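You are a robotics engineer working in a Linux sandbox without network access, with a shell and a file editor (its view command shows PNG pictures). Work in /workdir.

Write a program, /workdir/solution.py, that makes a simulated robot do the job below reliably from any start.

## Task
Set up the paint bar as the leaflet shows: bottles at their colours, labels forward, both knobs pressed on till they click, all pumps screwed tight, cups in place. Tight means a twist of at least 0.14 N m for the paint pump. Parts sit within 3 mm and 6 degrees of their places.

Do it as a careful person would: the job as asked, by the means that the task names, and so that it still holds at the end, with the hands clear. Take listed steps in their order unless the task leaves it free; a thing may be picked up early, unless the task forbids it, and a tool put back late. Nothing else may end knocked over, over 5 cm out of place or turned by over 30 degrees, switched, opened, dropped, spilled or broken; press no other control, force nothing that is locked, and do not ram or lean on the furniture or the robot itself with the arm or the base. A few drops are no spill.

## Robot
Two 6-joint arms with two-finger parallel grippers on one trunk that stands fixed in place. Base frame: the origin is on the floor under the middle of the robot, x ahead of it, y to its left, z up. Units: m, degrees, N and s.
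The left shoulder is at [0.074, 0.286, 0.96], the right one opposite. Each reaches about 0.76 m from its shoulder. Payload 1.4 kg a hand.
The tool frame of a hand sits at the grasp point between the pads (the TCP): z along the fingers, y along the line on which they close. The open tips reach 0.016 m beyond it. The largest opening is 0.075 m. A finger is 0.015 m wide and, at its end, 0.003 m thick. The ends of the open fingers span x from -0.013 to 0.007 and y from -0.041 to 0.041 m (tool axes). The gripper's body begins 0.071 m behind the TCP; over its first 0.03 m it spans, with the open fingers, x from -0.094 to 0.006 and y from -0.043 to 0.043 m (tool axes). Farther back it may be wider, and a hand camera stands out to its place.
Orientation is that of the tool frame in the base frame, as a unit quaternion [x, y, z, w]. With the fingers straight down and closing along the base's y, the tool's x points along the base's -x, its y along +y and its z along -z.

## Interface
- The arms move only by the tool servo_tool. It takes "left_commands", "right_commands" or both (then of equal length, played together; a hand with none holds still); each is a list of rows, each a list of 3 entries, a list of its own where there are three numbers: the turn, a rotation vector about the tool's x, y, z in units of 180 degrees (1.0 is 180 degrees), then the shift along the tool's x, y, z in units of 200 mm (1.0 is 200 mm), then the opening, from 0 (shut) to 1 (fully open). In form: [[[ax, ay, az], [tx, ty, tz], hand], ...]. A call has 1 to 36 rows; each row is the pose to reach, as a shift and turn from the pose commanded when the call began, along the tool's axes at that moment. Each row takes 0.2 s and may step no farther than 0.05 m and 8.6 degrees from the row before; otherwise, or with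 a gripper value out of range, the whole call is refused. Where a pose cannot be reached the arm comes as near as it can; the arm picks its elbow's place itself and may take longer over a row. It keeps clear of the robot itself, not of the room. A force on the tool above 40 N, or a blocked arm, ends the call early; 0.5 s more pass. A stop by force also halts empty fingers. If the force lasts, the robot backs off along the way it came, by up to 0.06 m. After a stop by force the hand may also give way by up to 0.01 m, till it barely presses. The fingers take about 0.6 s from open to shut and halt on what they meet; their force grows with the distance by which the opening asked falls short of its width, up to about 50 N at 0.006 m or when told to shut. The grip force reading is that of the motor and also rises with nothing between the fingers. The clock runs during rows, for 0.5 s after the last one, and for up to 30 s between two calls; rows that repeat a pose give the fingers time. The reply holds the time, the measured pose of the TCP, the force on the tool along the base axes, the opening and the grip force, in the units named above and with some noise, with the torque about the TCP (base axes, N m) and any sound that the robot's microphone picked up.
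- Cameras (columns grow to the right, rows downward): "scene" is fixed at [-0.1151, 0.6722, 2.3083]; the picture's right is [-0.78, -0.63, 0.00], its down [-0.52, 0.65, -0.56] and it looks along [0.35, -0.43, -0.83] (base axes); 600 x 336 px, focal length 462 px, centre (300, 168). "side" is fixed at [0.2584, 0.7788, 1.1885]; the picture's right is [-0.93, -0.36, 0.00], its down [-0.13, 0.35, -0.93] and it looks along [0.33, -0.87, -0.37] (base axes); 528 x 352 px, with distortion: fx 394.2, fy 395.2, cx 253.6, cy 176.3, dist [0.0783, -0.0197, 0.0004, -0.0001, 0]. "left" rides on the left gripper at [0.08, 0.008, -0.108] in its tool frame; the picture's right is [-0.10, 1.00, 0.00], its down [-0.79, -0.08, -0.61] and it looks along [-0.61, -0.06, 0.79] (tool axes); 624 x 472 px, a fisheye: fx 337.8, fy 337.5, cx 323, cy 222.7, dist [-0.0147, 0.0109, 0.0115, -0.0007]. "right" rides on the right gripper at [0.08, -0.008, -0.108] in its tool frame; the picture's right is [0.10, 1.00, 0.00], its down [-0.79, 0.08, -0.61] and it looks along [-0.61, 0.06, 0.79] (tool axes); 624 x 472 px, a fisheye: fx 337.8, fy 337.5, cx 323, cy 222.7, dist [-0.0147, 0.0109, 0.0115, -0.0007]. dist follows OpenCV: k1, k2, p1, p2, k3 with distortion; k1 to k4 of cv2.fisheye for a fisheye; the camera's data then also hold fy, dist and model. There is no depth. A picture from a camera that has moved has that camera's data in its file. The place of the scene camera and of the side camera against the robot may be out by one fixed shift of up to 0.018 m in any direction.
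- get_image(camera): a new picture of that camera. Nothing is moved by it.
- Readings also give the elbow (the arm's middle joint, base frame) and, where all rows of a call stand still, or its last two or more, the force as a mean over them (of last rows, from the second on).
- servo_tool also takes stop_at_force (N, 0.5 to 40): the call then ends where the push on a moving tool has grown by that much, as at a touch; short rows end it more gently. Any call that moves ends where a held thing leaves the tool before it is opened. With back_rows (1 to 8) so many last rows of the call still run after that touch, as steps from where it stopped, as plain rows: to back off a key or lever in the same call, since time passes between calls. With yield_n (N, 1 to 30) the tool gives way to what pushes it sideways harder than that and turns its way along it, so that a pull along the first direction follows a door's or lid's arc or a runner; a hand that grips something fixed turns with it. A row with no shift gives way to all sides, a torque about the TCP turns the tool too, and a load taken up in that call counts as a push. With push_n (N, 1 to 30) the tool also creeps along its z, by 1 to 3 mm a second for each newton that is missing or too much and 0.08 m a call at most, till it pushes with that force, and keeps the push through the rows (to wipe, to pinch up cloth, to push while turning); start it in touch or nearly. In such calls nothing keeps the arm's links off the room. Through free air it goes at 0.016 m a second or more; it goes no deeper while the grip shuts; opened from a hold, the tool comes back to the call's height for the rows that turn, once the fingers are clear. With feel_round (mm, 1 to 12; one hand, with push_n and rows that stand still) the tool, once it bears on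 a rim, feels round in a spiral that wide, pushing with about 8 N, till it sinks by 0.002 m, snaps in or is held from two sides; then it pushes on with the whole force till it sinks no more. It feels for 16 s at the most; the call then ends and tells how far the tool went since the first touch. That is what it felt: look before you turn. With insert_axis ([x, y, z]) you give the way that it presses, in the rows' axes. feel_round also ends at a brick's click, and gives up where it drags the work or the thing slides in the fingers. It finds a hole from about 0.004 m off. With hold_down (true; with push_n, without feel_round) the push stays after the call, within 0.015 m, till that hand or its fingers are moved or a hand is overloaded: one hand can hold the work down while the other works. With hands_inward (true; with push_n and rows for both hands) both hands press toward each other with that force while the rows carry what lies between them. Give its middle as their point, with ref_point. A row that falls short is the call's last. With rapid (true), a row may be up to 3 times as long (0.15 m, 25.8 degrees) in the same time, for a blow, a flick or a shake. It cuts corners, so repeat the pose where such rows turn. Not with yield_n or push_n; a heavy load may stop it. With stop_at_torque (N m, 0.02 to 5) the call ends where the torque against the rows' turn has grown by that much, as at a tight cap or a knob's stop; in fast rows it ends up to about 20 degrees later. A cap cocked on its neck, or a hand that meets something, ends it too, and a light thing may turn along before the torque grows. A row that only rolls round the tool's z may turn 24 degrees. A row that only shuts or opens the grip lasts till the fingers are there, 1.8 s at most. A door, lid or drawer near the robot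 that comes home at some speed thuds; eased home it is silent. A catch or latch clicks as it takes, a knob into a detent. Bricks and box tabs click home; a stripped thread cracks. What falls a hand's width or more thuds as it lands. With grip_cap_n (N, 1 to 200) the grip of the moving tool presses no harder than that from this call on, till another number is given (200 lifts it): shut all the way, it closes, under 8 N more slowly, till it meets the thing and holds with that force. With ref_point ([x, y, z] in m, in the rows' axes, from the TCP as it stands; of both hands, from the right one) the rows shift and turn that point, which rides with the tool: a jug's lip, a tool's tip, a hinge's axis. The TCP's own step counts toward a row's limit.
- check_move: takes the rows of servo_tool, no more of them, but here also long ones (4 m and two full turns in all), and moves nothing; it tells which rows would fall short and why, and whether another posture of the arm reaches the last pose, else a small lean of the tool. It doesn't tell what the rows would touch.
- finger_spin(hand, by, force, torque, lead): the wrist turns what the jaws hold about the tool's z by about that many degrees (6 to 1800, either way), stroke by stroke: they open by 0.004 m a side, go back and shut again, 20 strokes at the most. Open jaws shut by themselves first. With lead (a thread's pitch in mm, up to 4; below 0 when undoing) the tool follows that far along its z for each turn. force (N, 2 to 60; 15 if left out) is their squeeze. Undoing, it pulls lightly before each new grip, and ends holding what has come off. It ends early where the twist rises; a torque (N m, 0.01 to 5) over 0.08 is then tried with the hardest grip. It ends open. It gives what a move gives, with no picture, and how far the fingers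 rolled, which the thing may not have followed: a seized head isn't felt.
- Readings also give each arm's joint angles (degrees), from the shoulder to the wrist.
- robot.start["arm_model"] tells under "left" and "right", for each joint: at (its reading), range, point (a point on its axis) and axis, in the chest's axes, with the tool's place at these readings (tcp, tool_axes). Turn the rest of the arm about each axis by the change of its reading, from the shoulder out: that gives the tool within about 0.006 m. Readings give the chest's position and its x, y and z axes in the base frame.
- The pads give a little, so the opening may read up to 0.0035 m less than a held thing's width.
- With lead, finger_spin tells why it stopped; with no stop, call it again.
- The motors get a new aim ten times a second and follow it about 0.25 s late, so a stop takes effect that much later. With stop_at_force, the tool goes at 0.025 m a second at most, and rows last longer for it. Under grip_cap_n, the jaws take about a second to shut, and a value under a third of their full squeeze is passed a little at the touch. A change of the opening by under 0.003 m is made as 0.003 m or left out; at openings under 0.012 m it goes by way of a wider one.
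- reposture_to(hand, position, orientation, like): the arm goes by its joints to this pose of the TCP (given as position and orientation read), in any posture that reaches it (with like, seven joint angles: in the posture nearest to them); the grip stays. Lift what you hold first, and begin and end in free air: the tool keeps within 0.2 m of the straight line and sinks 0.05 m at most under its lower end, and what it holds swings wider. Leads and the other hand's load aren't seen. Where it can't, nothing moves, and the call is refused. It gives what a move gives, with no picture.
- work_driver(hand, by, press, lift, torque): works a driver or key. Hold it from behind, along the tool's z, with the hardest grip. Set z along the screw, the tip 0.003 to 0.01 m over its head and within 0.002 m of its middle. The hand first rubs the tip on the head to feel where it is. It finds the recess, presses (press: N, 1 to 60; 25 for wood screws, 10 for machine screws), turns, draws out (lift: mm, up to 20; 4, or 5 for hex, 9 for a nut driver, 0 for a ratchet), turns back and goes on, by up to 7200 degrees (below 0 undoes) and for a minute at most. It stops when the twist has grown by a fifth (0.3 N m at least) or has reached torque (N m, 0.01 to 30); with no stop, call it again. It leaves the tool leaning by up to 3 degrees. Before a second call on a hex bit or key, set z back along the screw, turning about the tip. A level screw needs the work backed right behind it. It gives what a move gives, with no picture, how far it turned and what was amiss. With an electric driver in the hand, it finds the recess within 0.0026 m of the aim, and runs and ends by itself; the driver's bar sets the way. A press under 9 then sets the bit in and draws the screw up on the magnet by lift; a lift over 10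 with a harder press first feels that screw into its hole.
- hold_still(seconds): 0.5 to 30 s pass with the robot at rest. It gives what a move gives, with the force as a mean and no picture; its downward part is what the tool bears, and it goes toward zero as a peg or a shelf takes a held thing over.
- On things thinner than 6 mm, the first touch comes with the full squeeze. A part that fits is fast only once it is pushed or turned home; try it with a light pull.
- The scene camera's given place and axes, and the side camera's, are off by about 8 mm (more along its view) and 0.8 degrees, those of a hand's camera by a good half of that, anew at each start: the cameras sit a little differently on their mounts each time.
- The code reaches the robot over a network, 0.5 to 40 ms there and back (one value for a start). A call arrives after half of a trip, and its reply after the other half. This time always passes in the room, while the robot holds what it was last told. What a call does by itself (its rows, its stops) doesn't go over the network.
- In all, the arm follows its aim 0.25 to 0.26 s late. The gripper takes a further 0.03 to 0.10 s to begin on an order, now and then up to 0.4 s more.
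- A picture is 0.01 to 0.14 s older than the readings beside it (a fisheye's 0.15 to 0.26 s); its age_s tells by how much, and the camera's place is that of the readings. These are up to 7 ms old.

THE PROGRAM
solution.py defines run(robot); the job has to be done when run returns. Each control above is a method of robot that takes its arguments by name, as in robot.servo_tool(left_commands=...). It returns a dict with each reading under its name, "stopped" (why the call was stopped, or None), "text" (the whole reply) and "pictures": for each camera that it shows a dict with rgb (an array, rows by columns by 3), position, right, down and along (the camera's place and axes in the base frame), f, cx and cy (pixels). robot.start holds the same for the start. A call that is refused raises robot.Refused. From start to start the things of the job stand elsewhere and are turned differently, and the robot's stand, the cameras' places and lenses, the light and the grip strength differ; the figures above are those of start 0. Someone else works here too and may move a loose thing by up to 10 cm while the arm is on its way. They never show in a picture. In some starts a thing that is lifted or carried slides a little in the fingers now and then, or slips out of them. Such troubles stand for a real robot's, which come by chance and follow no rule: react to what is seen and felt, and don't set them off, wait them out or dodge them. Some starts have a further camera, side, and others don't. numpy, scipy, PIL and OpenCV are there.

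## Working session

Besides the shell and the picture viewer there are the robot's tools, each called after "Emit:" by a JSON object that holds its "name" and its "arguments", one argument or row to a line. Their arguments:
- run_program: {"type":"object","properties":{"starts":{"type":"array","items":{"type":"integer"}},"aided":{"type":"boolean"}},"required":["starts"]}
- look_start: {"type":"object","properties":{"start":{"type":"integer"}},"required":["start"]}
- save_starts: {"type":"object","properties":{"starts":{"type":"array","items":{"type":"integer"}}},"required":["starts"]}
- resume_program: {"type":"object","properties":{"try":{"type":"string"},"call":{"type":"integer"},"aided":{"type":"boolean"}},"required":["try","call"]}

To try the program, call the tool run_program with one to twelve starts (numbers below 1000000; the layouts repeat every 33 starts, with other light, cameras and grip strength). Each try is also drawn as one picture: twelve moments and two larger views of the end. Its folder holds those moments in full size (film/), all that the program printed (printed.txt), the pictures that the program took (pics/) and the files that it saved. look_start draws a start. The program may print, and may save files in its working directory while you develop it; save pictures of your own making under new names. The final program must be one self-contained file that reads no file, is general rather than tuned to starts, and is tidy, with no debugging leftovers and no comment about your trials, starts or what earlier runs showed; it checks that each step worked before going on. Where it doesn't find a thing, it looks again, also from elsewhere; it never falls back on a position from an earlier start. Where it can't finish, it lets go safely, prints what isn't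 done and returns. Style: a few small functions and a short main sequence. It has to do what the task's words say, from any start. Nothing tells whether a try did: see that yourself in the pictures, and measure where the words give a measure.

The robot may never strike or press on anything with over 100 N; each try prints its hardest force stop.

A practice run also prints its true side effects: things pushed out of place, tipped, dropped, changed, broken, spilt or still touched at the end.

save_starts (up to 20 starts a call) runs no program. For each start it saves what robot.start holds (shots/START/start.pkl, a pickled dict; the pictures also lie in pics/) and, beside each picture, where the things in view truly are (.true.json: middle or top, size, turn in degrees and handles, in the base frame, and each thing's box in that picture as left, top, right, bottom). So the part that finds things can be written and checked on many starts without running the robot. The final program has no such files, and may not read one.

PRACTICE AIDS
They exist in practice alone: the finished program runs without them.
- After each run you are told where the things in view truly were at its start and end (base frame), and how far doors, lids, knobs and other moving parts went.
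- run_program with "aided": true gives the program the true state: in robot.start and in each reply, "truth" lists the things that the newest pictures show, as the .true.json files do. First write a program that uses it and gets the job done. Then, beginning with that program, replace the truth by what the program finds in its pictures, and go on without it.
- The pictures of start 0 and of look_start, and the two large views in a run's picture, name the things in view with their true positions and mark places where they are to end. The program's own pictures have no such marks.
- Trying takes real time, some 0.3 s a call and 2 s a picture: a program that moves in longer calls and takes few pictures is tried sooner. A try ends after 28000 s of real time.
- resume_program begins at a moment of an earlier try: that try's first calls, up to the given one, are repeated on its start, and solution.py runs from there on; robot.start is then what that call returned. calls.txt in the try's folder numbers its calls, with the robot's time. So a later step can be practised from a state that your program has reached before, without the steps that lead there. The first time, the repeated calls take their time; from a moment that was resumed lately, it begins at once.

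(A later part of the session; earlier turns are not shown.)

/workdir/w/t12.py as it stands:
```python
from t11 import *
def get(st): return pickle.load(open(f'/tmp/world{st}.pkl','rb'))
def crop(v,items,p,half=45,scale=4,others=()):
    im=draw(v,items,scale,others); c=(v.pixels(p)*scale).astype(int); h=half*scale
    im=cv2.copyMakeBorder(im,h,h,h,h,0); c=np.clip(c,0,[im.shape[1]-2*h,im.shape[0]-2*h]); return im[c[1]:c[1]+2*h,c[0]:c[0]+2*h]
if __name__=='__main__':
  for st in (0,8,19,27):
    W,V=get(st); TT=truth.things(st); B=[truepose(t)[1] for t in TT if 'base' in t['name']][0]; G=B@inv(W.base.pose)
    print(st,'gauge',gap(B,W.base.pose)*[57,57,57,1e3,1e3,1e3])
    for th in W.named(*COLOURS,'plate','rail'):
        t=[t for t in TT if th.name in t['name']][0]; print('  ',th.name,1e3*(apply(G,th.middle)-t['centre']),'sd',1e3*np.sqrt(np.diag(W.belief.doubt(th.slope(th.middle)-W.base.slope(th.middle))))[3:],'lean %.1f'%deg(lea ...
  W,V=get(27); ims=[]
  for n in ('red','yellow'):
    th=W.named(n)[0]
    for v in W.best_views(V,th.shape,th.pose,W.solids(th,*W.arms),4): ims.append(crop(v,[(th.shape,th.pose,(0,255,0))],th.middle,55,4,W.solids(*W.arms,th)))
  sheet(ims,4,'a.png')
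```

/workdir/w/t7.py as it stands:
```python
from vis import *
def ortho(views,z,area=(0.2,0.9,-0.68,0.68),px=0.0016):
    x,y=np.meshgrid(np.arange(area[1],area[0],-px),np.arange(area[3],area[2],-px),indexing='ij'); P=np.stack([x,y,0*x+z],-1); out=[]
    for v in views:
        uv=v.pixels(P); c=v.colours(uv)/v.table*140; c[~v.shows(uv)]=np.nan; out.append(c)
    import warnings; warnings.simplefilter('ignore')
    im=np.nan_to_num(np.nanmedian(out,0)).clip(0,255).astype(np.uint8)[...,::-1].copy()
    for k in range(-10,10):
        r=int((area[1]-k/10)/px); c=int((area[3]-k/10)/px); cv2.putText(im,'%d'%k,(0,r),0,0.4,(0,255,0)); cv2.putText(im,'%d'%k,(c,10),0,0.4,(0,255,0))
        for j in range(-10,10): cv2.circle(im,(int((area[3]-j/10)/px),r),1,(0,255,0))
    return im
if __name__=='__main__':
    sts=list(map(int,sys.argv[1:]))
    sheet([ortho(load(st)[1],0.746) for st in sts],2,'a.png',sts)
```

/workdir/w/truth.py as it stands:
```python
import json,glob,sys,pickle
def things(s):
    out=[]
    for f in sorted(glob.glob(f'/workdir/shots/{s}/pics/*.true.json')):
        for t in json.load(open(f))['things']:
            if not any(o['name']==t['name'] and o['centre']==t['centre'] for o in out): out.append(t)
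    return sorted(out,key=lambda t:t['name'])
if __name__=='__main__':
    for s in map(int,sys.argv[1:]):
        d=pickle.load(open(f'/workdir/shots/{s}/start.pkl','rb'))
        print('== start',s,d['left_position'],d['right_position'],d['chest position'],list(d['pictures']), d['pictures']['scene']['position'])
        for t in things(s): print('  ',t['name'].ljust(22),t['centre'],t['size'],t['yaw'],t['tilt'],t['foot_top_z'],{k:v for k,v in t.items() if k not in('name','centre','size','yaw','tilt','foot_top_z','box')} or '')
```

```bash
cd /workdir; cat src/70_planning.py; ls w; ls start0/pics
```

```text
# ---------------------------------------------------------------- planning

Plan = namedtuple("Plan", "cost arm grip place")
BACK_OFF = at(z=-0.04)



def strain(qs):
    """A cost for coming near the joints' ends."""
    room = joint_room(qs)
    return np.where(room > rad(3), 0.12 / np.maximum(room, 0.01), np.inf)


def tightness(arm, solids, qs, widths):
    """A cost for coming near the solids; the finger tips may come nearest."""
    centres, radii = arm.balls(qs, widths)
    allowance = np.minimum(0.002 + 0.11 * norm(centres[..., :1, :] - centres, axis=-1), 0.018)
    allowance[..., len(FINGER_BALLS):2 * len(FINGER_BALLS)] = allowance[..., :len(FINGER_BALLS)]
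    share = (clearance(solids, centres, radii) / allowance).min(-1)
    return np.where(share > 0.4, 1 / np.clip(share, 0.4, 2), np.inf)


def rate(world, arm, thing, places, grips, lift):
    """What it costs to take or put the thing at each place with each grip: (places, grips)."""
    tools = places[:, None] @ grips["pose"]
    qs = arm.joints.solve(np.stack([tools, tools @ BACK_OFF, shifted(tools, UP * lift), shifted(tools, UP * lift / 2)], 2))
    costs = strain(qs).max(-1) + np.where(abs(qs - qs[:, :, :1]).max((-1, -2)) < 1, 0, np.inf)
    best = np.unravel_index(np.argsort(costs + grips["cost"], None)[:min(500, np.isfinite(costs).sum())], costs.shape)
    widths = np.stack([grips[key][best[1]] for key in ("opening", "opening", "width", "width")], 1)
    rated = np.full(costs.shape, np.inf)
    rated[best] = costs[best] + tightness(arm, world.obstacles(arm, thing), qs[best], widths).max(-1)
    return rated


def pick_lift(thing):
    return 0.125 if thing.name == "pump" and lean(thing.pose) < 1 else 0.03


def free_places(world, thing, count, keep_out=()):
    """Random poses in which the thing could rest on the table or a tray, well clear of the others."""
    rng, shape, solids = world.rng, thing.shape, world.solids(thing, *world.arms, *world.named("left tray", "right tray"))
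    rests = thing.kind.rests[0][0] @ (turns(36) if thing.name == "pump" else turns(1))
    low = rng.choice(rests[rests[:, 2, 0] > -0.3] if thing.name == "pump" else rests, 3000)
    y = world.base.pose[1, 3] + rng.uniform(-0.5, 0.5, 3000)
    places = at(world.edge + rng.uniform(0.04, 0.32, 3000), y, 0, rng.uniform(0, 2 * np.pi, 3000)) @ low
    skins = apply(places, shape.skin[::1 + len(shape.skin) // 60])
    floors = world.floor(np.concatenate([skins + (x, y, 0) for x, y in ((0.012, 0.012), (-0.012, -0.012))], 1))
    rise = floors[:, 0] - apply(places, shape.skin)[..., 2].min(1)
    places, skins = shifted(places, np.outer(rise, UP)), skins + np.outer(rise, UP)[:, None]
    level = (np.ptp(floors, axis=1) == 0) & (skins[..., 0].min(1) > world.edge + 0.02) & (abs(skins[..., 1] - world.base.pose[1, 3]).max(1) < 0.52)
    places, skins = places[level], skins[level]
    return places[clearance([*solids, *keep_out], skins).min(1) > 0.02][:count]


def best_of(costs, count):
    return np.argsort(costs)[:min(count, np.isfinite(costs).sum())]


def plans(world, thing, places, lift, final):
    """The best way to bring the thing to each of the places in one go."""
    found = [Plan(np.inf, None, None, place) for place in places]
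    for arm in world.arms:
        grips = GRIPS[thing.name][GRIPS[thing.name]["final"] >= final]
        taking = rate(world, arm, thing, thing.pose[None], grips, pick_lift(thing))[0] + grips["cost"]
        if len(some := best_of(taking, 120 if final else 30)):
            costs = rate(world, arm, thing, places, grips[some], lift) + taking[some]
            found = [Plan(row.min(), arm, grips[some[row.argmin()]], old.place) if row.min() < old.cost else old
                     for row, old in zip(costs, found)]
    return found


def plan_move(world, thing, seats, lift):
    """The best way to bring the thing to one of its seats or, failing that, to a place from which it can get there."""
    direct = min(plans(world, thing, seats, lift, True), key=lambda plan: plan.cost)
    if direct.cost < 6:
        return direct, True
    steps = sorted((plan for plan in plans(world, thing, free_places(world, thing, 120), 0.03, False) if plan.arm), key=lambda plan: plan.cost)[:60]
    if not steps:
        return direct, True
    onward = np.full(len(steps), 20.0)
    for arm in world.arms:
        grips = GRIPS[thing.name][GRIPS[thing.name]["final"]]
        putting = rate(world, arm, thing, seats[::1 + len(seats) // 12], grips, lift).min(0) + grips["cost"]
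        if len(some := best_of(putting, 100)):
            costs = rate(world, arm, thing, np.array([plan.place for plan in steps]), grips[some], 0.03) + putting[some]
            onward = np.minimum(onward, costs.min(1))
    totals = onward + [0.5 * plan.cost for plan in steps]
    return (direct, True) if direct.cost < totals.min() + 1 else (steps[totals.argmin()], False)


def upright(arm, qs):
    """The nearest joint readings at which the arm's load does not lean."""
    tools = arm.joints.place(qs)
    axis = (tools @ arm.load.local)[..., :3, 2]
    turn = unit(np.cross(axis, UP)) * np.arccos(np.clip(axis[..., 2:], -1, 1))
    return arm.joints.solve(nudged(tools, np.concatenate([turn, 0 * turn], -1)))


class Router:
    """Finds a way for an arm and its load between two postures, by straight legs between a few stops."""

    def __init__(self, world, arm, goal):
        self.arm, self.rng, self.solids = arm, world.rng, world.obstacles(arm, arm.load)
        self.level = arm.load and arm.load.name in (*COLOURS, "plate", "rail", "cup")
        self.ends = np.array([arm.joints.q, goal])
        self.end_centres, radii = self.balls(self.ends)
        self.end_room = clearance(self.solids, self.end_centres, radii)

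    def balls(self, qs):
        centres, radii = self.arm.balls(qs)
        if not self.arm.load:
            return centres, radii
        skin = self.arm.load.shape.skin[::1 + len(self.arm.load.shape.skin) // 90]
        return np.concatenate([centres, apply(self.arm.joints.place(qs) @ self.arm.load.local, skin)], 1), np.r_[radii, 0 * skin[:, 0]]

    def free(self, qs):
        """Whether the postures keep a margin, which may shrink towards what the two ends have."""
        centres, radii = self.balls(qs)
        near_ends = np.minimum(0.7 * self.end_room, self.end_room - 0.002) + 0.15 * norm(centres[:, None] - self.end_centres, axis=-1)
        fits = (clearance(self.solids, centres, radii) > np.minimum(near_ends.min(1), 0.022)).all(1)
        return fits & (joint_room(qs) > min(rad(1), joint_room(self.ends).min() - 0.01))

    def leg(self, a, b):
        path = np.linspace(a, b, int(abs(b - a) @ (30, 30, 22, 14, 10, 8)) + 3)
        if self.level:
            level, shares = upright(self.arm, path), np.linspace(0, 1, len(path))[:, None]
            path = level + (1 - shares) * (a - level[0]) + shares * (b - level[-1])
        if abs(np.diff(path, axis=0)).max() < 0.25 and self.free(path[::4]).all() and self.free(path).all():
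            return path[1:]

    def stops(self, count):
        tools = self.arm.joints.place(self.ends)
        raised = [self.arm.joints.solve(shifted(tools, UP * height)) for height in (0.04, 0.08, 0.13)]
        shares = np.clip(self.rng.uniform(-0.5, 1.5, (count, 1)), 0, 1)
        drawn = self.ends[0] + shares * (self.ends[1] - self.ends[0]) + self.rng.normal(size=(count, 6)) * self.rng.uniform(0.03, 0.5, (count, 1))
        drawn[:, 1] -= self.rng.uniform(0, 0.5, count) ** 2
        qs = np.concatenate([*raised, drawn])
        qs = upright(self.arm, qs) if self.level else qs
        return np.r_[self.ends, qs[self.free(qs)]]

    def route(self):
        for count in (30, 150, 400):
            stops, legs = self.stops(count), {}
            lengths = cdist(*[stops * (3, 3, 2, 1.5, 1, 1)] * 2) ** 1.1 + 0.6
            for _ in range(4 * count):
                before, way = dijkstra(lengths, indices=1, return_predecessors=True)[1], [0]
                while before[way[-1]] >= 0:
                    way.append(before[way[-1]])
                pairs = list(zip(way, way[1:]))
                for pair in pairs:
                    if pair not in legs:
                        legs[pair] = self.leg(*stops[list(pair)])
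                    if legs[pair] is None:
                        lengths[pair] = lengths[pair[::-1]] = np.inf
                        break
                else:
                    if pairs:
                        return [legs[pair] for pair in pairs]
                    break


def viewpoints(world, arm, points, solids, liking):
    """Joint readings from which the arm's camera sees the points well, the best first.
    liking(sights, distances) gives a cost for the directions and lengths of the lines of sight."""
    azimuth, tilt, roll, distance = grid(rad(np.arange(0, 360, 20)), rad([0, 20, 40, 60]), rad(np.arange(-90, 91, 45)), (0.17, 0.22, 0.28, 0.36))
    tools = tool_pose(np.zeros(3), azimuth, tilt, roll)
    sights = tools[:, :3, :3] @ unit(np.array([-0.25, 0, 1]))
    eyes = points.mean(0) - distance[:, None] * sights
    qs = arm.joints.solve(shifted(tools, eyes - apply(tools, arm.camera.local[:3, 3])))
    costs = 0.3 * strain(qs) + liking(sights, distance) + 0.05 * norm(qs - arm.joints.q, axis=1)
    some = best_of(costs, 400)
    some = some[clearance(world.obstacles(arm), *arm.balls(qs[some])).min(1) > 0.025][:40]
    hidden = np.array([1 - unhidden(eyes[k], points, solids).mean() for k in some])
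    return qs[some[np.argsort(costs[some] + 4 * hidden)]]


__pycache__
a.png
all11.sh
b.png
build.py
c.png
camfit.py
cams0.pkl
cams7.pkl
d.png
d5.pkl
dev.py
e0.pkl
e13.pkl
e2.pkl
errfit.py
errfit2.py
f0.pkl
f13.pkl
f2.pkl
gauge.py
gview.py
kin.py
meas.py
obs7.pkl
ortho.py
p_body.py
sfm.py
sheet.py
sol.py
stats0.py
t1.py
t10.py
t11.py
t12.py
t13.py
t14.py
t15.py
t16.py
t17.py
t18.py
t19.py
t2.py
t20.py
t21.py
t3.py
t4.py
t5.py
t6.py
t7.py
t8.py
t9.py
truth.py
up.py
vis.py
000_left.json
000_left.png
000_right.json
000_right.png
000_scene.json
000_scene.png
000_side.json
000_side.png
```

```bash
cd /workdir; cat src/15_paints.py src/30_views.py src/40_belief.py src/50_finding.py
```

```text
# ---------------------------------------------------------------- colours

# Mean and spread of each paint against the table top: red over green, blue over green, brightness (as logs).
PAINTS = {
    "table": ((0.0, 0.0, -0.1), (0.03, 0.03, 0.22)),
    "tray": ((0.31, -0.22, -0.55), (0.045, 0.05, 0.22)),
    "wood": ((0.31, -0.33, -0.3), (0.05, 0.07, 0.32)),
    "slate": ((0.06, 0.055, -0.55), (0.035, 0.035, 0.33)),
    "cup": ((0.11, -0.02, -0.25), (0.05, 0.04, 0.25)),
    "teal": ((-0.55, 0.0, -0.6), (0.2, 0.07, 0.3)),
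    "black": ((0.07, 0.03, -1.1), (0.05, 0.05, 0.35)),
    "white": ((0.1, 0.0, 0.17), (0.035, 0.035, 0.27)),
    "yellow": ((0.25, -1.4, -0.4), (0.08, 0.3, 0.35)),
    "red": ((1.05, -0.1, -0.75), (0.22, 0.1, 0.3)),
    "blue": ((-0.3, 0.66, -0.65), (0.15, 0.15, 0.3)),
    "steel": ((0.18, -0.11, -0.42), (0.09, 0.12, 0.3)),
}
PAINT = {name: k for k, name in enumerate(PAINTS)}
PAINT_MEAN, PAINT_SPREAD = np.array(list(PAINTS.values()), np.float32).swapaxes(0, 1)


def tint(rgb, table):
    c = np.log((rgb / table + 0.1) / 1.1)
    return np.stack([c[..., 0] - c[..., 1], c[..., 2] - c[..., 1], c.mean(-1)], -1)


def strangeness(tints, paint):
    return (((tints - PAINT_MEAN[paint]) / PAINT_SPREAD[paint]) ** 2).sum(-1)


def table_colour(rgb):
    """The table top's colour, told from the rest by its hue against the grey of the hand."""
    pixels = rgb.reshape(-1, 3)[::7] + 1.0
    logs = np.log(pixels / (rgb[395:465, 260:360].mean((0, 1)) + 1))
    hues = logs[:, ::2] - logs[:, 1:2]
    match = (abs(hues - (-0.11, -0.03)) < (0.06, 0.08)).all(1) & (pixels[:, 1] > 70)
    return np.median(pixels[match] if match.any() else pixels, 0)


# ---------------------------------------------------------------- pictures

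def hand_parts(width):
    """The corners of the hand's convex parts in the tool frame: three for each finger, then the body."""
    slices = ((0.016, -0.002, 0.003), (-0.010, -0.026, 0.007), (-0.035, -0.050, 0.017), (-0.058, -0.094, 0.024))
    rings = [[(x, y, z) for x in (back, 0.007) for y in (width / 2, width / 2 + thick)] for z, back, thick in slices]
    parts = [np.array(a + b) * [1, way, 1] for way in (1, -1) for a, b in zip(rings, rings[1:])]
    return parts + [np.stack(grid((-0.094, 0.006), (-0.048, 0, 0.048), (-0.057, -0.09, -0.13)), 1)]


class View:
    """A picture of a hand camera, with the camera's pose and a mask of what its own hand leaves free."""

    def __init__(self, picture, width, mount):
        self.rgb, self.dist = np.ascontiguousarray(picture["rgb"]), picture["dist"]
        self.focal, self.middle = np.array([picture["f"], picture["fy"]]), np.array([picture["cx"], picture["cy"]])
        self.camera, self.table = np.eye(4), np.full(3, 140.0)
        self.free = np.zeros(self.rgb.shape[:2], np.uint8)
        self.free[3:-3, 3:-3] = 1
        for part in hand_parts(width) if mount is not None else ():
            corners = apply(inv(mount), part)
            outline = cv2.convexHull(self.project((corners + corners[:, None]).reshape(-1, 3)).astype(np.int32))
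            cv2.fillConvexPoly(self.free, outline, 0)
            cv2.polylines(self.free, [outline], True, 0, 7)

    def project(self, points):
        radius = np.hypot(points[..., 0], points[..., 1]) + 1e-9
        angle = np.minimum(np.arctan2(radius, points[..., 2]), 1.4)
        stretch = angle * np.polyval([*self.dist[::-1], 1], angle * angle) / radius
        return self.middle + self.focal * points[..., :2] * stretch[..., None]

    def pixels(self, points):
        return self.project(apply(inv(self.camera), points))

    def index(self, pixels):
        height, width = self.free.shape
        return np.clip(pixels[..., 1] + 0.5, 0, height - 1).astype(int), np.clip(pixels[..., 0] + 0.5, 0, width - 1).astype(int)

    def shows(self, pixels):
        return self.free[self.index(pixels)] > 0

    def sees(self, points, others):
        """Which of the points the picture shows, with these shapes at these poses in the way."""
        seen = self.shows(self.pixels(points))
        seen[seen] = unhidden(self.camera[:3, 3], points[seen], others)
        return seen

    def colours(self, pixels):
        flat = pixels.reshape(len(pixels), -1, 2).astype(np.float32)
        found = cv2.remap(self.rgb, flat, None, cv2.INTER_LINEAR, borderMode=cv2.BORDER_REPLICATE)
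        return found.reshape(pixels.shape[:-1] + (3,)).astype(np.float32)

    @cached_property
    def chances(self):
        """For each paint, how likely each pixel shows it (0 to 255, at half size)."""
        tints = tint(cv2.resize(self.rgb, None, fx=0.5, fy=0.5, interpolation=cv2.INTER_AREA) / np.float32(self.table), np.float32(1))
        likely = np.stack([(1 + strangeness(tints, k) / 8) ** -5.5 / PAINT_SPREAD[k].prod() for k in PAINT.values()], -1)
        return (255 * likely / (likely.sum(-1, keepdims=True) + 3)).astype(np.uint8)

    def votes(self, points, paints):
        """How well the picture agrees that the points have these paints, and whether it shows them at all."""
        rows, columns = self.index(self.pixels(points))
        shown = self.free[rows, columns]
        return self.chances[rows // 2, columns // 2, paints] * shown / 255, shown

    def edges_near(self, pixels, normals, paints, reach):
        """The best edges across each normal: their offsets in pixels, and their merits from 0 to 1."""
        steps = np.arange(-reach - 3, reach + 4)
        line = pixels[:, None] + steps[:, None] * normals[:, None]
        sideways = np.array([-2.0, -1, 0, 1, 2])[:, None, None] * (normals[:, ::-1] * [1, -1])[:, None, None]
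        colours = self.colours(line[:, None] + sideways).mean(1)
        change = norm(colours[:, 2:] - colours[:, :-2], axis=-1)
        before, here, after = change[:, 1:-3], change[:, 2:-2], change[:, 3:-1]
        inner, outer = tint(colours[:, 1:-5], self.table), tint(colours[:, 5:-1], self.table)
        contrast = np.minimum(norm((inner - outer) * [2, 2, 1], axis=-1), 2.5 * here / (colours[:, 3:-3].mean(-1) + 25))
        merits = contrast ** 2 / (contrast ** 2 + 0.15 ** 2) * (here >= before) * (here > after) * self.shows(line[:, 3:-3])
        inside = np.minimum(strangeness(inner, paints[:, None]), strangeness(tint(colours[:, :-6], self.table), paints[:, None]))
        alike = np.exp(-norm((inner - outer)[..., :2], axis=-1) / 0.08)
        merits *= np.where(paints[:, None] < 0, 0.7, (1 - 0.5 * alike) / (1 + (inside / 14) ** 2))
        offsets = steps[3:-3] + np.clip((before - after) / (2 * (before + after - 2 * here) - 1e-6), -0.5, 0.5)
        best = np.argsort(-merits, 1)[:, :2 + reach // 4]
        return np.take_along_axis(offsets, best, 1), np.take_along_axis(merits, best, 1)

    def outline(self, shape, T, others=()):
        """The shape's visible edge points: pixels, normals, paints, and the shift along the normals for a nudge."""
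        points, tangents, outwards, paints = shape.edges(apply(inv(T), self.camera[:3, 3]))
        seen = self.sees(apply(T, points), [(shape, T), *others])
        placed = apply(T, points[seen])
        pixels = self.pixels(placed)
        slopes = (self.pixels(placed[:, None] + 1e-5 * np.eye(3)) - pixels[:, None]) / 1e-5
        along, out = (np.einsum("ni,nij->nj", v[seen] @ T[:3, :3].T, slopes) for v in (tangents, outwards))
        normals = unit(along)[:, ::-1] * [1, -1]
        normals *= np.where((normals * out).sum(1) < 0, -1, 1)[:, None]
        shifts = np.einsum("nij,nj->ni", slopes, normals)
        return pixels, normals, paints[seen], np.c_[np.cross(placed - T[:3, 3], shifts), shifts]


Fit = namedtuple("Fit", "pose information pull support count")
BLUR = 0.3


def best_step(offsets, merits, slopes, start, blur):
    """From many first guesses, the step that lays the outline on most edges."""
    tries, size = 40 if blur > 1 else 1, len(start)
    steps = start + np.random.default_rng(0).normal(size=(tries, size)) * np.linspace(0, 1.5, tries)[:, None]
    pairs = (slopes[:, :, None] * slopes[:, None]).reshape(len(slopes), -1)
    for width in np.geomspace(blur, 0.7, 9):
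        near = merits * np.exp(-0.5 * ((offsets - ((steps - start) @ slopes.T)[..., None]) / width) ** 2)
        total = near.sum(-1) + 1e-9
        weights = np.minimum(total, 1) / (2 * width ** 2)
        aims = (near * offsets).sum(-1) / total + slopes @ start
        steps = np.linalg.solve((weights @ pairs).reshape(-1, size, size) + np.eye(size), ((weights * aims) @ slopes)[..., None])[..., 0]
    best = np.argmax(near.max(-1).sum(1) - 0.5 * (steps ** 2).sum(1))
    return steps[best], near[best].max(-1), aims[best]


def fit(view, shape, guess, doubt, others=()):
    """Lays the shape's outline on the picture's edges, near a guess of the given covariance.
    The step is in units of that doubt; its last entry lets blur swell or shrink the outline."""
    values, vectors = np.linalg.eigh(doubt)
    root, step, reach = vectors * np.sqrt(np.maximum(values, 0)), np.zeros(7), 60
    while True:
        pixels, normals, paints, slopes = view.outline(shape, nudged(guess, root @ step[:6]), others)
        if len(pixels) < 8:
            return Fit(guess, np.zeros((6, 6)), np.zeros(6), 0.0, 0)
        reach = int(np.clip(3 * np.percentile(norm(slopes @ root, axis=1), 80), 3, max(reach // 2, 3)))
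        offsets, merits = view.edges_near(pixels, normals, paints, reach)
        swell = np.full(len(pixels), BLUR)
        step, hits, aims = best_step(offsets - BLUR * step[6], merits, np.c_[slopes @ root, swell], step, max(reach / 4, 1))
        if reach == 3:
            weights = hits / (0.15 + 0.012 * len(hits))
            weighted = slopes.T * weights - np.outer(slopes.T @ weights, weights) / (weights.sum() + BLUR ** -2)
            return Fit(nudged(guess, root @ step[:6]), weighted @ slopes, weighted @ aims, hits.mean(), len(hits))


# ---------------------------------------------------------------- what the robot believes

def spread(turn, shift):
    """The covariance of a nudge from its spreads in degrees and millimetres."""
    return np.diag(np.r_[rad(turn) * np.ones(3), np.array(shift) * np.ones(3) / 1e3]) ** 2


class Belief:
    """A Kalman filter over the errors of the joints, the cameras' mounts and the things' poses."""

    def __init__(self):
        self.cov, self.frames = np.zeros((0, 0)), []

    def enrol(self, frame, cov):
        frame.block = slice(len(self.cov), len(self.cov) + len(cov))
        self.cov = np.pad(self.cov, (0, len(cov)))
        self.frames.append(frame)
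        self.loosen(frame, cov)

    def loosen(self, frame, cov, keep=1.0):
        """Adds doubt about a frame, and keeps the given share of its old error."""
        self.cov[frame.block] *= np.reshape(keep, (-1, 1))
        self.cov[:, frame.block] *= keep
        self.cov[frame.block, frame.block] += cov

    def doubt(self, slope):
        return slope @ self.cov @ slope.T

    def absorb(self, slope, doubt, found):
        gain = self.cov @ slope.T @ np.linalg.inv(np.eye(6) + found.information @ doubt)
        steps = gain @ found.pull
        self.cov -= gain @ found.information @ slope @ self.cov
        self.cov = (self.cov + self.cov.T) / 2
        for frame in self.frames:
            frame.correct(steps[frame.block])


class Frame:
    """Something that rides on its parent, or stands in the room, at a pose that is not known exactly."""

    def __init__(self, belief, parent, local, cov):
        self.belief, self.parent, self.local = belief, parent, local
        belief.enrol(self, cov)

    @property
    def pose(self):
        return self.parent.pose @ self.local if self.parent else self.local

    def correct(self, step):
        self.local = nudged(self.local, step)

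    def slope(self, point):
        """How the errors nudge a frame that rides on this one at the point."""
        slope = self.parent.slope(point) if self.parent else np.zeros((6, len(self.belief.cov)))
        R = self.parent.pose[:3, :3] if self.parent else np.eye(3)
        slope[:, self.block] += np.block([[R, 0 * R], [np.cross(R.T, point - self.pose[:3, 3]).T, R]])
        return slope

    def put(self, parent, T, cov):
        """Starts afresh at a pose in the room, with a doubt in the room's axes."""
        self.parent, self.local = parent, inv(parent.pose) @ T if parent else T
        R = np.kron(np.eye(2), parent.pose[:3, :3] if parent else np.eye(3))
        self.belief.loosen(self, R.T @ cov @ R, keep=0.0)


class Joints:
    """Where an arm truly is: its stand and its joints' zeros are off, it sags, it has slack, and its turret has play."""

    ZERO, SAG = rad([0.3, 0.4, 0.4, 1.0, 1.6, 2.8]), rad([0, 0.06, 0.15, 0.4, 0.4, 0.1])
    SLACK, PLAY = rad(0.12), rad(0.14)

    def __init__(self, belief, side, q):
        self.belief, self.side, self.q, self.lag, self.errors = belief, side, q, 0.0, np.zeros(18)
        self.stand = Frame(belief, None, at(*shoulder(side)), spread(0.5, (6, 4, 3)))
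        belief.enrol(self, np.diag(np.r_[self.ZERO, self.SAG, np.full(6, self.SLACK)]) ** 2)
        self.correct(0)

    def basis(self, q):
        return np.c_[np.eye(6), np.diag(weight_torques(self.side, q)), np.eye(6)]

    def correct(self, step):
        self.errors += step
        self.mix, self.foot = self.basis(self.q), self.stand.pose @ at(*-shoulder(self.side))
        self.bias = self.mix @ self.errors - self.lag * np.eye(6)[0]
        self.pose = self.place(self.q)

    def place(self, q):
        """The tool's true pose at these readings."""
        return self.foot @ forward(self.side, q + self.bias)

    def solve(self, T):
        """The readings at which the tool truly has this pose."""
        return inverse(self.side, inv(self.foot) @ T) - self.bias

    def slope(self, point):
        slope = self.stand.slope(point)
        slope[:, self.block] = jacobian(self.side, self.q + self.bias, apply(inv(self.foot), point)) @ self.mix
        return slope

    def lag_at(self, q):
        return np.clip(self.lag + q[0] - self.q[0], -self.PLAY, self.PLAY)

    def stand_at(self, q, lag=None):
        """Takes a new reading; the farther the arm has moved, the less is left of its old slack."""
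        keep = np.exp(-norm(q - self.q) / 1.5 - min(norm(q - self.q), 0.02))
        shares = np.r_[np.ones(12), np.full(6, keep)]
        self.belief.loosen(self, np.diag((1 - shares ** 2) * self.SLACK ** 2), shares)
        self.q, self.lag = q, self.lag_at(q) if lag is None else lag
        self.correct((shares - 1) * self.errors)


# ---------------------------------------------------------------- finding things

def probes(shape):
    """Points that should show the shape's paints, points round it that should not, and their weights."""
    rng, inside, outside = np.random.default_rng(0), {}, []
    for prism in (*shape.solids, *shape.marks):
        if prism.paint in (None, "steel"):
            continue
        low = max(prism.z0, prism.z1 - 0.004) if prism.crisp else prism.z0
        points = np.c_[prism.middle + 0.75 * prism.half * rng.uniform(-1, 1, (40, 2)), rng.uniform(low, prism.z1, 40)]
        for mark in shape.marks if prism.crisp else ():
            if mark.round:
                points = points[norm(points[:, :2] - mark.middle, axis=1) > mark.corner + 0.002]
        inside.setdefault(prism.paint, []).extend(points[:int(4 + 16 / len(shape.solids) ** 2 + 80 * (2 * prism.half.max() + prism.z1 - low))])
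        ring = np.concatenate([prism.ring(z, 0.007) for z in (low, (low + prism.z1) / 2, prism.z1)])
        ring = rng.permutation(ring[shape.distance(ring) > 0.006]) if len(ring) else ring
        outside += [(point, PAINT[prism.paint]) for point in ring[:int(5 + 24 / len(shape.solids) ** 2 + 120 * prism.half.max())]]
    rows = [(point, PAINT[paint], 1 / len(points) / len(inside)) for paint, points in inside.items() for point in points]
    rows += [(point, paint, -0.7 / len(outside)) for point, paint in outside]
    return [np.array(column) for column in zip(*rows)]


def agreement(views, points, paints):
    votes, shown = np.sum([view.votes(points.astype(np.float32), paints) for view in views], 0)
    return votes / (shown + 0.3)


def distinct(poses, scores, count, shift, turn):
    """The indices of the best poses that differ from each other by this shift or turn."""
    kept, left = [], np.argsort(-scores)
    while len(left) and len(kept) < count:
        kept.append(left[0])
        same_turn = (np.einsum("nij,ij->n", poses[left, :3, :3], poses[left[0], :3, :3]) - 1) / 2 > np.cos(turn)
        left = left[~same_turn | (norm(poses[left, :3, 3] - poses[left[0], :3, 3], axis=1) > shift)]
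    return kept


def hunches(views, kind, rests, spots, count):
    """Poses near the spots (x, y) at which the pictures' colours suit this kind of thing."""
    points, paints, weights = probes(kind.shape)
    keys, rng = apply(rests, np.array(kind.key[0]) / 1e3), np.random.default_rng(0)
    hits = agreement(views, np.c_[spots, np.full(len(spots), keys[0, 2])], PAINT[kind.key[1]])
    seeds = spots[[k for k in np.argsort(-hits)[:kind.seeds] if hits[k] > 0.15]]
    poses = (at(*seeds.T)[:, None] @ shifted(rests, keys * (-1, -1, 0))).reshape(-1, 4, 4)
    jitter = np.r_[rad([kind.lean ** 2 / 6, kind.lean ** 2 / 6, 3 + kind.lean]), 0.003, 0.003, min(kind.lean, 3) / 2e3]
    for share, keep in ((4, 2500), (1, 6 * count), (1, 4 * count), (1, 3 * count), (1, 2 * count), (1, count)):
        if not len(poses):
            break
        scores = agreement(views, apply(poses, points[::share]), paints[::share]) @ weights[::share]
        poses = poses[np.argsort(-scores)[:keep] if share > 1 else distinct(poses, scores, keep, 0.014, rad(40))]
        if share == 1 and keep > count:
            steps = rng.normal(size=(24, 6)) * jitter * keep / count / 4 * (np.arange(24) > 0)[:, None]
            poses = nudged(np.tile(poses, (24, 1, 1)), np.repeat(steps, len(poses), 0))
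    return poses


def label_sign(view, T, others):
    """Above zero where the bottle's front shows print, below where it is plain."""
    points = apply(T, np.stack(grid(np.linspace(-0.012, 0.012, 7), [-0.024], np.linspace(0.04, 0.072, 14)), 1))
    facing, seen = -T[:3, 1] @ unit(view.camera[:3, 3] - points[0]), view.sees(points, others).reshape(7, 14).all(1)
    if facing < 0.2 or seen.sum() < 3:
        return 0.0
    light = np.log(view.colours(view.pixels(points)).mean(-1) + 10).reshape(7, 14)[seen]
    return seen.mean() * facing * np.clip(np.median(abs(light[:, 2:] - light[:, :-2]).mean(1)) / 0.06 - 1, -1, 1)


def hole_sign(view, T, others):
    """Above zero where the knob's lower end is dark in its middle, below where it is plain."""
    points = apply(T, np.concatenate([apply(turns(8), (radius, 0, -0.0145)) for radius in (0.0015, 0.0065)]))
    facing = -T[:3, 2] @ unit(view.camera[:3, 3] - points[0])
    if facing < 0.3 or not view.sees(points, others).all():
        return 0.0
    middle, rim = np.log(view.colours(view.pixels(points))[:, 1:].mean(-1) + 3).reshape(2, 8)
    return facing ** 2 * np.clip((np.median(rim) - middle.mean()) / 0.12 - 1, -1, 1)


def spout_sign(view, T, others):
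    """Above zero where the pump's spout shows black, below where something else shows there."""
    points, eye = apply(T, np.linspace((0.015, 0, 0.031), (0.025, 0, 0.031), 5)), view.camera[:3, 3]
    seen = view.sees(points, others) & ~PUMP.hides(apply(inv(T), eye), apply(inv(T), 2 * points - eye))
    return (seen * (view.votes(points, PAINT["black"])[0] - 0.3)).mean()


# The ways round that the outline does not tell apart, and the sign that does.
SIGNS = {"knob": (pose(rot(0, [0, np.pi])), hole_sign), "pump": (turns(36), spout_sign), **dict.fromkeys(COLOURS, (turns(4), label_sign))}
```

```bash
cd /workdir; cat w/p_body.py; cat w/t11.py; cat w/t20.py; cat w/build.py
```

```text
def run(robot):
    import os,pickle
    st=int(os.getcwd().split('start')[-1]); rng=np.random.default_rng(st); W=World(robot); out=[]
    for a in W.arms:
        s=SIDES[a.side]; az=rad(40*s); q=inverse(a.side,tool_pose(shoulder(a.side)+[.27*np.cos(az),.27*np.sin(az),.07],az,rad(8)))
        a.follow(np.linspace(a.joints.q,q,40)[1:])
    for k in range(500):
        a=W.arms[k%2]; s=SIDES[a.side]
        while True:
            T=tool_pose([rng.uniform(.18,.5),s*rng.uniform(-.2,.5),rng.uniform(.75,1.08)],rng.uniform(-2,2),rng.uniform(0,1.6),rng.uniform(-3.14,3.14)); q=inverse(a.side,T)
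            if joint_room(q)>0.03: break
        D=inv(a.reading)@T; r=robot.check_move(**{a.side+'_commands':[[(rotvec(D)/np.pi).tolist(),(D[:3,3]/0.2).tolist(),1.0]]})
        out.append((a.side,q,r['text']))
        if k<5: print(r['text'][:400],list(r))
    pickle.dump(out,open('body.pkl','wb'))
from vis import *
import truth,time
class Fake:
    def __init__(s,st,run='007'):
        s.start=pickle.load(open(f'/workdir/shots/{st}/start.pkl','rb')); s.L=pickle.load(open(f'/workdir/runs/{run}_start{st}/log.pkl','rb')); s.k=0
    def servo_tool(s,**k): return s.L[s.k]['r']
    def get_image(s,camera): s.k+=1; return {'pictures':{camera:s.L[s.k-1]['pic']}}
def make(st):
    R=Fake(st); W=World(R); views=[]
    for a in W.arms: W.gauge_fingers(a.snap(R.start['pictures'][a.side]))
    for l in R.L:
        for a in W.arms: a.read(l['r'])
        views.append(W.snap(W.arms[l['cam']=='right']))
    W.find_all(views); return W,views
def report(W,st):
    TT=truth.things(st); B=[truepose(t)[1] for t in TT if 'base' in t['name']][0]; G=B@inv(W.base.pose); out=[]
    for th in W.things:
        c=apply(G,th.middle); m=[t for t in TT if th.name in t['name'] and (th.name!='cup' or 'rail' not in t['name'])]
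        if m:
            t=min(m,key=lambda t:norm(c-t['centre'])); d=1e3*(c-t['centre']); out.append('%s %.0f'%(th.name,norm(d))+(' (%d/%d)'%(deg(lean(th.pose)),t['tilt']) if th.name in('pump','knob','cup') and abs(deg(lean(th.pose))-t['tilt'])>3 else ''))
    print(st,', '.join(out),'edge %.3f'%W.edge,'MISSING',[(n,k.number-len(W.named(n))) for n,k in KINDS.items() if len(W.named(n))<k.number])
if __name__=='__main__':
    for st in map(int,sys.argv[1:]):
        t=time.time(); W,V=make(st); report(W,st); print('   %.0fs'%(time.time()-t),flush=True)
        for a in W.arms: a.robot=None
        pickle.dump((W,V),open(f'/tmp/world{st}.pkl','wb'))
from t12 import *
def park(a):
    s=SIDES[a.side]; az=rad(40*s); a.joints.stand_at(inverse(a.side,tool_pose(shoulder(a.side)+[.27*np.cos(az),.27*np.sin(az),.07],az,rad(8))))
def desc(p):
    T=p.place@p.grip['pose']; return '%s%.1f/t%d'%(p.arm.side[0],p.cost,deg(np.arccos(-T[2,2])))
for st in (0,1,3,8,13,19,22,27):
    W,V=get(st); [park(a) for a in W.arms]; print(st,{k:len(v) for k,v in GRIPS.items()}) if st==0 else 0
    y=np.mean([t.pose[1,3] for t in W.named('left tray','right tray')]); W.base.put(None,at(max(W.edge+0.085,float(sys.argv[1])),y,TABLE,-np.pi/2),spread(1,1)); out=[]; t0=time.time()
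    for name in (*COLOURS,'plate','knob','pump','rail','cup'):
        seats=list(SEATS[name]); todo=W.named(name)
        for seat in seats:
            for k in range(3):
                P=[(plan_move(W,th,W.base.pose@seat.poses,seat.depth+0.012),th) for th in todo[:1]]; (p,fin),th=P[0]
                if not p.arm: out.append(name+' NONE'); break
                out.append(name[:2]+(':' if fin else '>')+desc(p)); th.put(None,p.place,spread(1,1))
                if fin: break
            todo.remove(th)
    print(st,'%.0fs'%(time.time()-t0),' '.join(out),flush=True)
import glob
def source(upto='99'): return ''.join(open(f).read() for f in sorted(glob.glob('/workdir/src/*.py')) if f.split('/')[-1][:2]<=upto)
if __name__=='__main__':
    import sys
    s=source()
    open('/workdir/w/sol.py','w').write(s)
    if len(sys.argv)>1: open('/workdir/solution.py','w').write(s+(open(sys.argv[1]).read() if sys.argv[1]!='final' else ''))
```

View /workdir/start0/pics/000_scene.png

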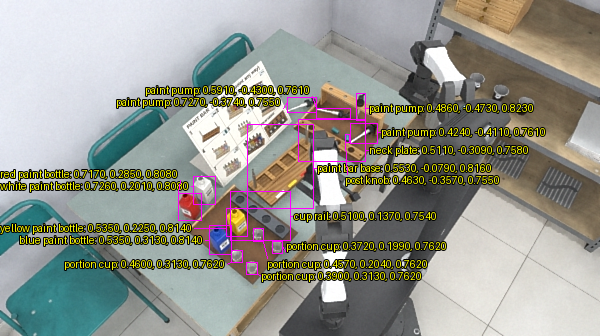

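```bash
cd /workdir; head -8 runs/007_start0/calls.txt | cut -c1-200; cat w/truth.py w/vis.py w/t12.py w/t21.py w/sheet.py; python -c "
import sys; sys.path.insert(0,'w'); import truth
for t in truth.things(0)[:4]: print(t)"; ls /tmp/*.pkl
```

```text
1 4.3 s servo_tool
2 6.1 s servo_tool
3 7.2 s servo_tool
4 7.9 s servo_tool
5 7.9 s get_image
6 9.2 s servo_tool
7 10.0 s servo_tool
8 10.0 s get_image
import json,glob,sys,pickle
def things(s):
    out=[]
    for f in sorted(glob.glob(f'/workdir/shots/{s}/pics/*.true.json')):
        for t in json.load(open(f))['things']:
            if not any(o['name']==t['name'] and o['centre']==t['centre'] for o in out): out.append(t)
    return sorted(out,key=lambda t:t['name'])
if __name__=='__main__':
    for s in map(int,sys.argv[1:]):
        d=pickle.load(open(f'/workdir/shots/{s}/start.pkl','rb'))
        print('== start',s,d['left_position'],d['right_position'],d['chest position'],list(d['pictures']), d['pictures']['scene']['position'])
        for t in things(s): print('  ',t['name'].ljust(22),t['centre'],t['size'],t['yaw'],t['tilt'],t['foot_top_z'],{k:v for k,v in t.items() if k not in('name','centre','size','yaw','tilt','foot_top_z','box')} or '')
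import sys,pickle,os
os.environ.setdefault('OMP_NUM_THREADS','1')
sys.path.insert(0,'/workdir/w')
import build; exec(build.source())
from sheet import sheet
np.set_printoptions(suppress=True,linewidth=170,precision=2)
def picpose(p): return pose(np.array([p['right'],p['down'],p['along']]).T,p['position'])
def toolpose(r,s): return pose(Rotation.from_quat(r[s+'_orientation']).as_matrix(),r[s+'_position'])
def draw(view,items,scale=2,others=(),im=None):
    if im is None: im=cv2.resize(view.rgb[...,::-1],None,fx=scale,fy=scale,interpolation=cv2.INTER_CUBIC)
    for shape,T,col in items:
        px,n,pa,_=view.outline(shape,T,[o for o in others if o[1] is not T])
        for p,d in zip(px,n):
            t=d[::-1]*[1,-1]*1.2; a,b=(((p+k*t+0.5)*scale-0.5)*16 for k in(1,-1))
            cv2.line(im,tuple(a.astype(int).tolist()),tuple(b.astype(int).tolist()),col,1,cv2.LINE_AA,4)
    return im
def tablecolour(rgb):
    x=rgb.reshape(-1,3)[::7].astype(float)+1; c=np.log(x); a=c[:,0]-c[:,1]; b=c[:,2]-c[:,1]
    g=np.log(rgb[395:465,260:360].reshape(-1,3).mean(0)+1); a0,b0=g[0]-g[1],g[2]-g[1]
    m=(abs(a-a0+0.11)<0.06)&(abs(b-b0+0.03)<0.08)&(x[:,1]>70)
    return np.median(x[m],0)
def truepose(t):
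    n=t['name']; y=rad(t['yaw']); c=t['centre']
    if 'base' in n: return BASE,at(c[0],c[1],0.74,y)
    if 'bottle' in n and t['tilt']==0: return BOTTLES[n.split()[0]],at(c[0],c[1],c[2]-0.068,y)
    if 'rail' in n: return RAIL,at(c[0],c[1],c[2]-0.008,y)
    if 'plate' in n: return PLATE,at(c[0],c[1],c[2]-0.004,y)
    if 'cup' in n: return CUP,at(c[0],c[1],c[2]-0.016,y)
def skew(v): return np.cross(np.eye(3),v)
def camdoubt(v,T,a=0.05,d=0.012):
    G=np.eye(6); G[3:,:3]=-skew(T[:3,3]-v.camera[:3,3]); return G@np.diag([a]*3+[d]*3)**2@G.T+np.diag([0.01]*3+[0.002]*3)**2
def mkview(l):
    s=l['cam']; v=View(l['pic'],l['r'][s+'_width'],inv(toolpose(l['r'],s))@picpose(l['pic'])); v.camera=picpose(l['pic']); v.table=tablecolour(v.rgb); return v
def refine(make,p0,obs,fixed=(),it=4,sig=2.0,prior=None):
    """obs: list of [view,T,others]; shape parameters (mm) with every view's pose free"""
    names=[k for k in p0 if k not in fixed]; p=dict(p0)
    for _ in range(it):
        S=make(**p); A=np.eye(len(names))/sig**2; b=np.array([p0[k]-p[k] for k in names])/sig**2; rs=[]
        Ss=[make(**{**p,k:p[k]+1e-3}) for k in names]
        for o in obs:
            v,T,oth=o; D=np.diag(prior or [0.01]*3+[0.002]*3)**2; f=fit(v,S,T,D,oth); o[1]=T=f.pose
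            px,n,pa,J=v.outline(S,T,oth)
            if len(px)<20: continue
            off,m=v.edges_near(px,n,pa,3); w=m*np.exp(-off**2/2/0.9**2); k=w.argmax(1); r=off[np.arange(len(k)),k]; w=w.max(1)
            Q=[]
            for S2 in Ss:
                p2=v.outline(S2,T,oth)[0]
                if len(p2)!=len(px): break
                Q.append(((p2-px)*n).sum(1)/1e-3)
            else:
                Q=np.array(Q).T; N=np.linalg.inv(J.T*w@J+np.linalg.inv(D)); Qp=Q-J@N@(J.T*w@Q); A+=Q.T*w@Qp; b+=Qp.T@(w*r); rs.append((w@r**2,w.sum(),len(w)))
        d=np.linalg.solve(A,b)
        for k,x in zip(names,d): p[k]+=x
    rs=np.sum(rs,0); print('rms %.2f support %.2f'%(np.sqrt(rs[0]/rs[1]),rs[1]/rs[2]),' '.join('%s=%.2f(%.2f)'%(k,p[k],e) for k,e in zip(names,np.sqrt(np.diag(np.linalg.inv(A))))))
    return p
def joints(side,a):
    a=rad(a); s=-SIDES[side]; return np.array([s*a[0],a[1],a[3],a[4],s*(a[5]-np.pi/2),s*a[6]])
def gravity(side,q,load=0):
    A,P,T=chain(side,q); tau=np.zeros((len(q),6))
    for j,m,c in [(1,1.4,(P[:,1]+P[:,2])/2),(2,1.0,(P[:,2]+P[:,3])/2),(3,.45,(P[:,3]+P[:,4])/2),(4,.35,P[:,4]),(5,.75,(T@[-.04,0,-.1,1])[:,:3]),(5,load,T[:,:3,3])]:
        tau[:,:j+1]+=(np.cross(c[:,None]-P,[0,0,-9.8*m])*A).sum(2)[:,:j+1]
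    return tau
def load(st,run='007'):
    import truth
    S=pickle.load(open(f'/workdir/shots/{st}/start.pkl','rb')); L=pickle.load(open(f'/workdir/runs/{run}_start{st}/log.pkl','rb')); C=pickle.load(open('/workdir/w/cams7.pkl','rb'))[st]
    views=[]
    for l,(c,tab,ok) in zip(L,C):
        v=mkview(l); v.read=v.camera; v.camera=c; v.table=tab; v.ok=ok; v.side=l['cam']; views.append(v)
    return S,views,[x for x in map(truepose,truth.things(st)) if x]
from t11 import *
def get(st): return pickle.load(open(f'/tmp/world{st}.pkl','rb'))
def crop(v,items,p,half=45,scale=4,others=()):
    im=draw(v,items,scale,others); c=(v.pixels(p)*scale).astype(int); h=half*scale
    im=cv2.copyMakeBorder(im,h,h,h,h,0); c=np.clip(c,0,[im.shape[1]-2*h,im.shape[0]-2*h]); return im[c[1]:c[1]+2*h,c[0]:c[0]+2*h]
if __name__=='__main__':
  for st in (0,8,19,27):
    W,V=get(st); TT=truth.things(st); B=[truepose(t)[1] for t in TT if 'base' in t['name']][0]; G=B@inv(W.base.pose)
    print(st,'gauge',gap(B,W.base.pose)*[57,57,57,1e3,1e3,1e3])
    for th in W.named(*COLOURS,'plate','rail'):
        t=[t for t in TT if th.name in t['name']][0]; print('  ',th.name,1e3*(apply(G,th.middle)-t['centre']),'sd',1e3*np.sqrt(np.diag(W.belief.doubt(th.slope(th.middle)-W.base.slope(th.middle))))[3:],'lean %.1f'%deg(lean(th.pose)))
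  W,V=get(27); ims=[]
  for n in ('red','yellow'):
    th=W.named(n)[0]
    for v in W.best_views(V,th.shape,th.pose,W.solids(th,*W.arms),4): ims.append(crop(v,[(th.shape,th.pose,(0,255,0))],th.middle,55,4,W.solids(*W.arms,th)))
  sheet(ims,4,'a.png')
from t12 import *
from t7 import ortho
def park(a):
    s=SIDES[a.side]; az=rad(40*s); a.joints.stand_at(inverse(a.side,tool_pose(shoulder(a.side)+[.27*np.cos(az),.27*np.sin(az),.07],az,rad(8))))
def top(W,area=(0.2,0.85,-0.65,0.05),px=0.0015,extra=()):
    im=np.full((int((area[1]-area[0])/px),int((area[3]-area[2])/px),3),255,np.uint8); P=lambda p:np.c_[(area[3]-p[:,1])/px,(area[1]-p[:,0])/px].astype(np.int32)
    for th in W.things:
        for s in th.shape.bulk: cv2.polylines(im,[cv2.convexHull(P(apply(th.pose,np.r_[s.ring(s.z0),s.ring(s.z1)])))],True,{'rack':(0,120,200),'pump':(0,0,0),'knob':(160,160,0)}.get(th.name,(180,180,180)),1,cv2.LINE_AA)
    for p,t in extra: cv2.putText(im,t,tuple(P(p[None])[0].tolist()),0,0.45,(0,0,255),1,cv2.LINE_AA)
    return im
if __name__=='__main__':
  ims=[]
  for st in (0,1,3,8,13,19,22,27):
    W,V=get(st); [park(a) for a in W.arms]; W.things.remove(W.named('plate')[0]); a=W.arms[1]; ex=[]
    y=np.mean([t.pose[1,3] for t in W.named('left tray','right tray')]); W.base.put(None,at(max(W.edge+0.085,.4),y,TABLE,-np.pi/2),spread(1,1))
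    for th in W.named('knob','pump'):
        G=GRIPS[th.name]; c=rate(W,a,th,th.pose[None],G,pick_lift(th))[0]; ex.append((th.pose[:3,3],'%d/%d z%d'%(np.isfinite(c[G['final']]).sum(),np.isfinite(c).sum(),1e3*(th.pose[2,3]-W.floor(th.pose[:3,3])))))
    ims.append(top(W,(0.2,0.85,y-0.58,y-0.1),0.0013,ex))
  sheet(ims,4,'a.png',(0,1,3,8,13,19,22,27))
import sys, cv2, numpy as np
def sheet(ims,cols,out,labels=None):
    h=max(i.shape[0] for i in ims); w=max(i.shape[1] for i in ims)
    rows=(len(ims)+cols-1)//cols
    S=np.zeros((rows*h,cols*w,3),np.uint8)
    for k,i in enumerate(ims):
        r,c=divmod(k,cols); S[r*h:r*h+i.shape[0],c*w:c*w+i.shape[1]]=i
        if labels: cv2.putText(S,str(labels[k]),(c*w+5,r*h+20),0,0.6,(0,255,255),2)
    cv2.imwrite(out,S)
if __name__=='__main__':
    sheet([cv2.imread(f) for f in sys.argv[3:]],int(sys.argv[2]),sys.argv[1],[f.split('/')[-1][:-4] if 'shots' not in f else f.split('/')[1] for f in sys.argv[3:]])
{'name': 'blue paint bottle', 'centre': [0.535, 0.313, 0.814], 'size': [0.048, 0.048, 0.136], 'yaw': -96.0, 'tilt': 0, 'foot_top_z': [0.746, 0.882], 'box': [496, 228, 562, 314]}
{'name': 'cup rail', 'centre': [0.51, 0.137, 0.754], 'size': [0.26, 0.046, 0.016], 'yaw': 0.0, 'tilt': 0, 'foot_top_z': [0.746, 0.762], 'box': [394, 157, 436, 304]}
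{'name': 'neck plate', 'centre': [0.511, -0.309, 0.758], 'size': [0.306, 0.042, 0.008], 'yaw': 2.0, 'tilt': 0, 'foot_top_z': [0.754, 0.762], 'box': [81, 187, 168, 312]}
{'name': 'paint bar base', 'centre': [0.553, -0.079, 0.816], 'size': [0.312, 0.134, 0.152], 'yaw': -95.0, 'tilt': 0, 'foot_top_z': [0.74, 0.891], 'box': [166, 235, 377, 354]}
/tmp/world0.pkl
/tmp/world1.pkl
/tmp/world13.pkl
/tmp/world19.pkl
/tmp/world22.pkl
/tmp/world27.pkl
/tmp/world3.pkl
/tmp/world8.pkl
```

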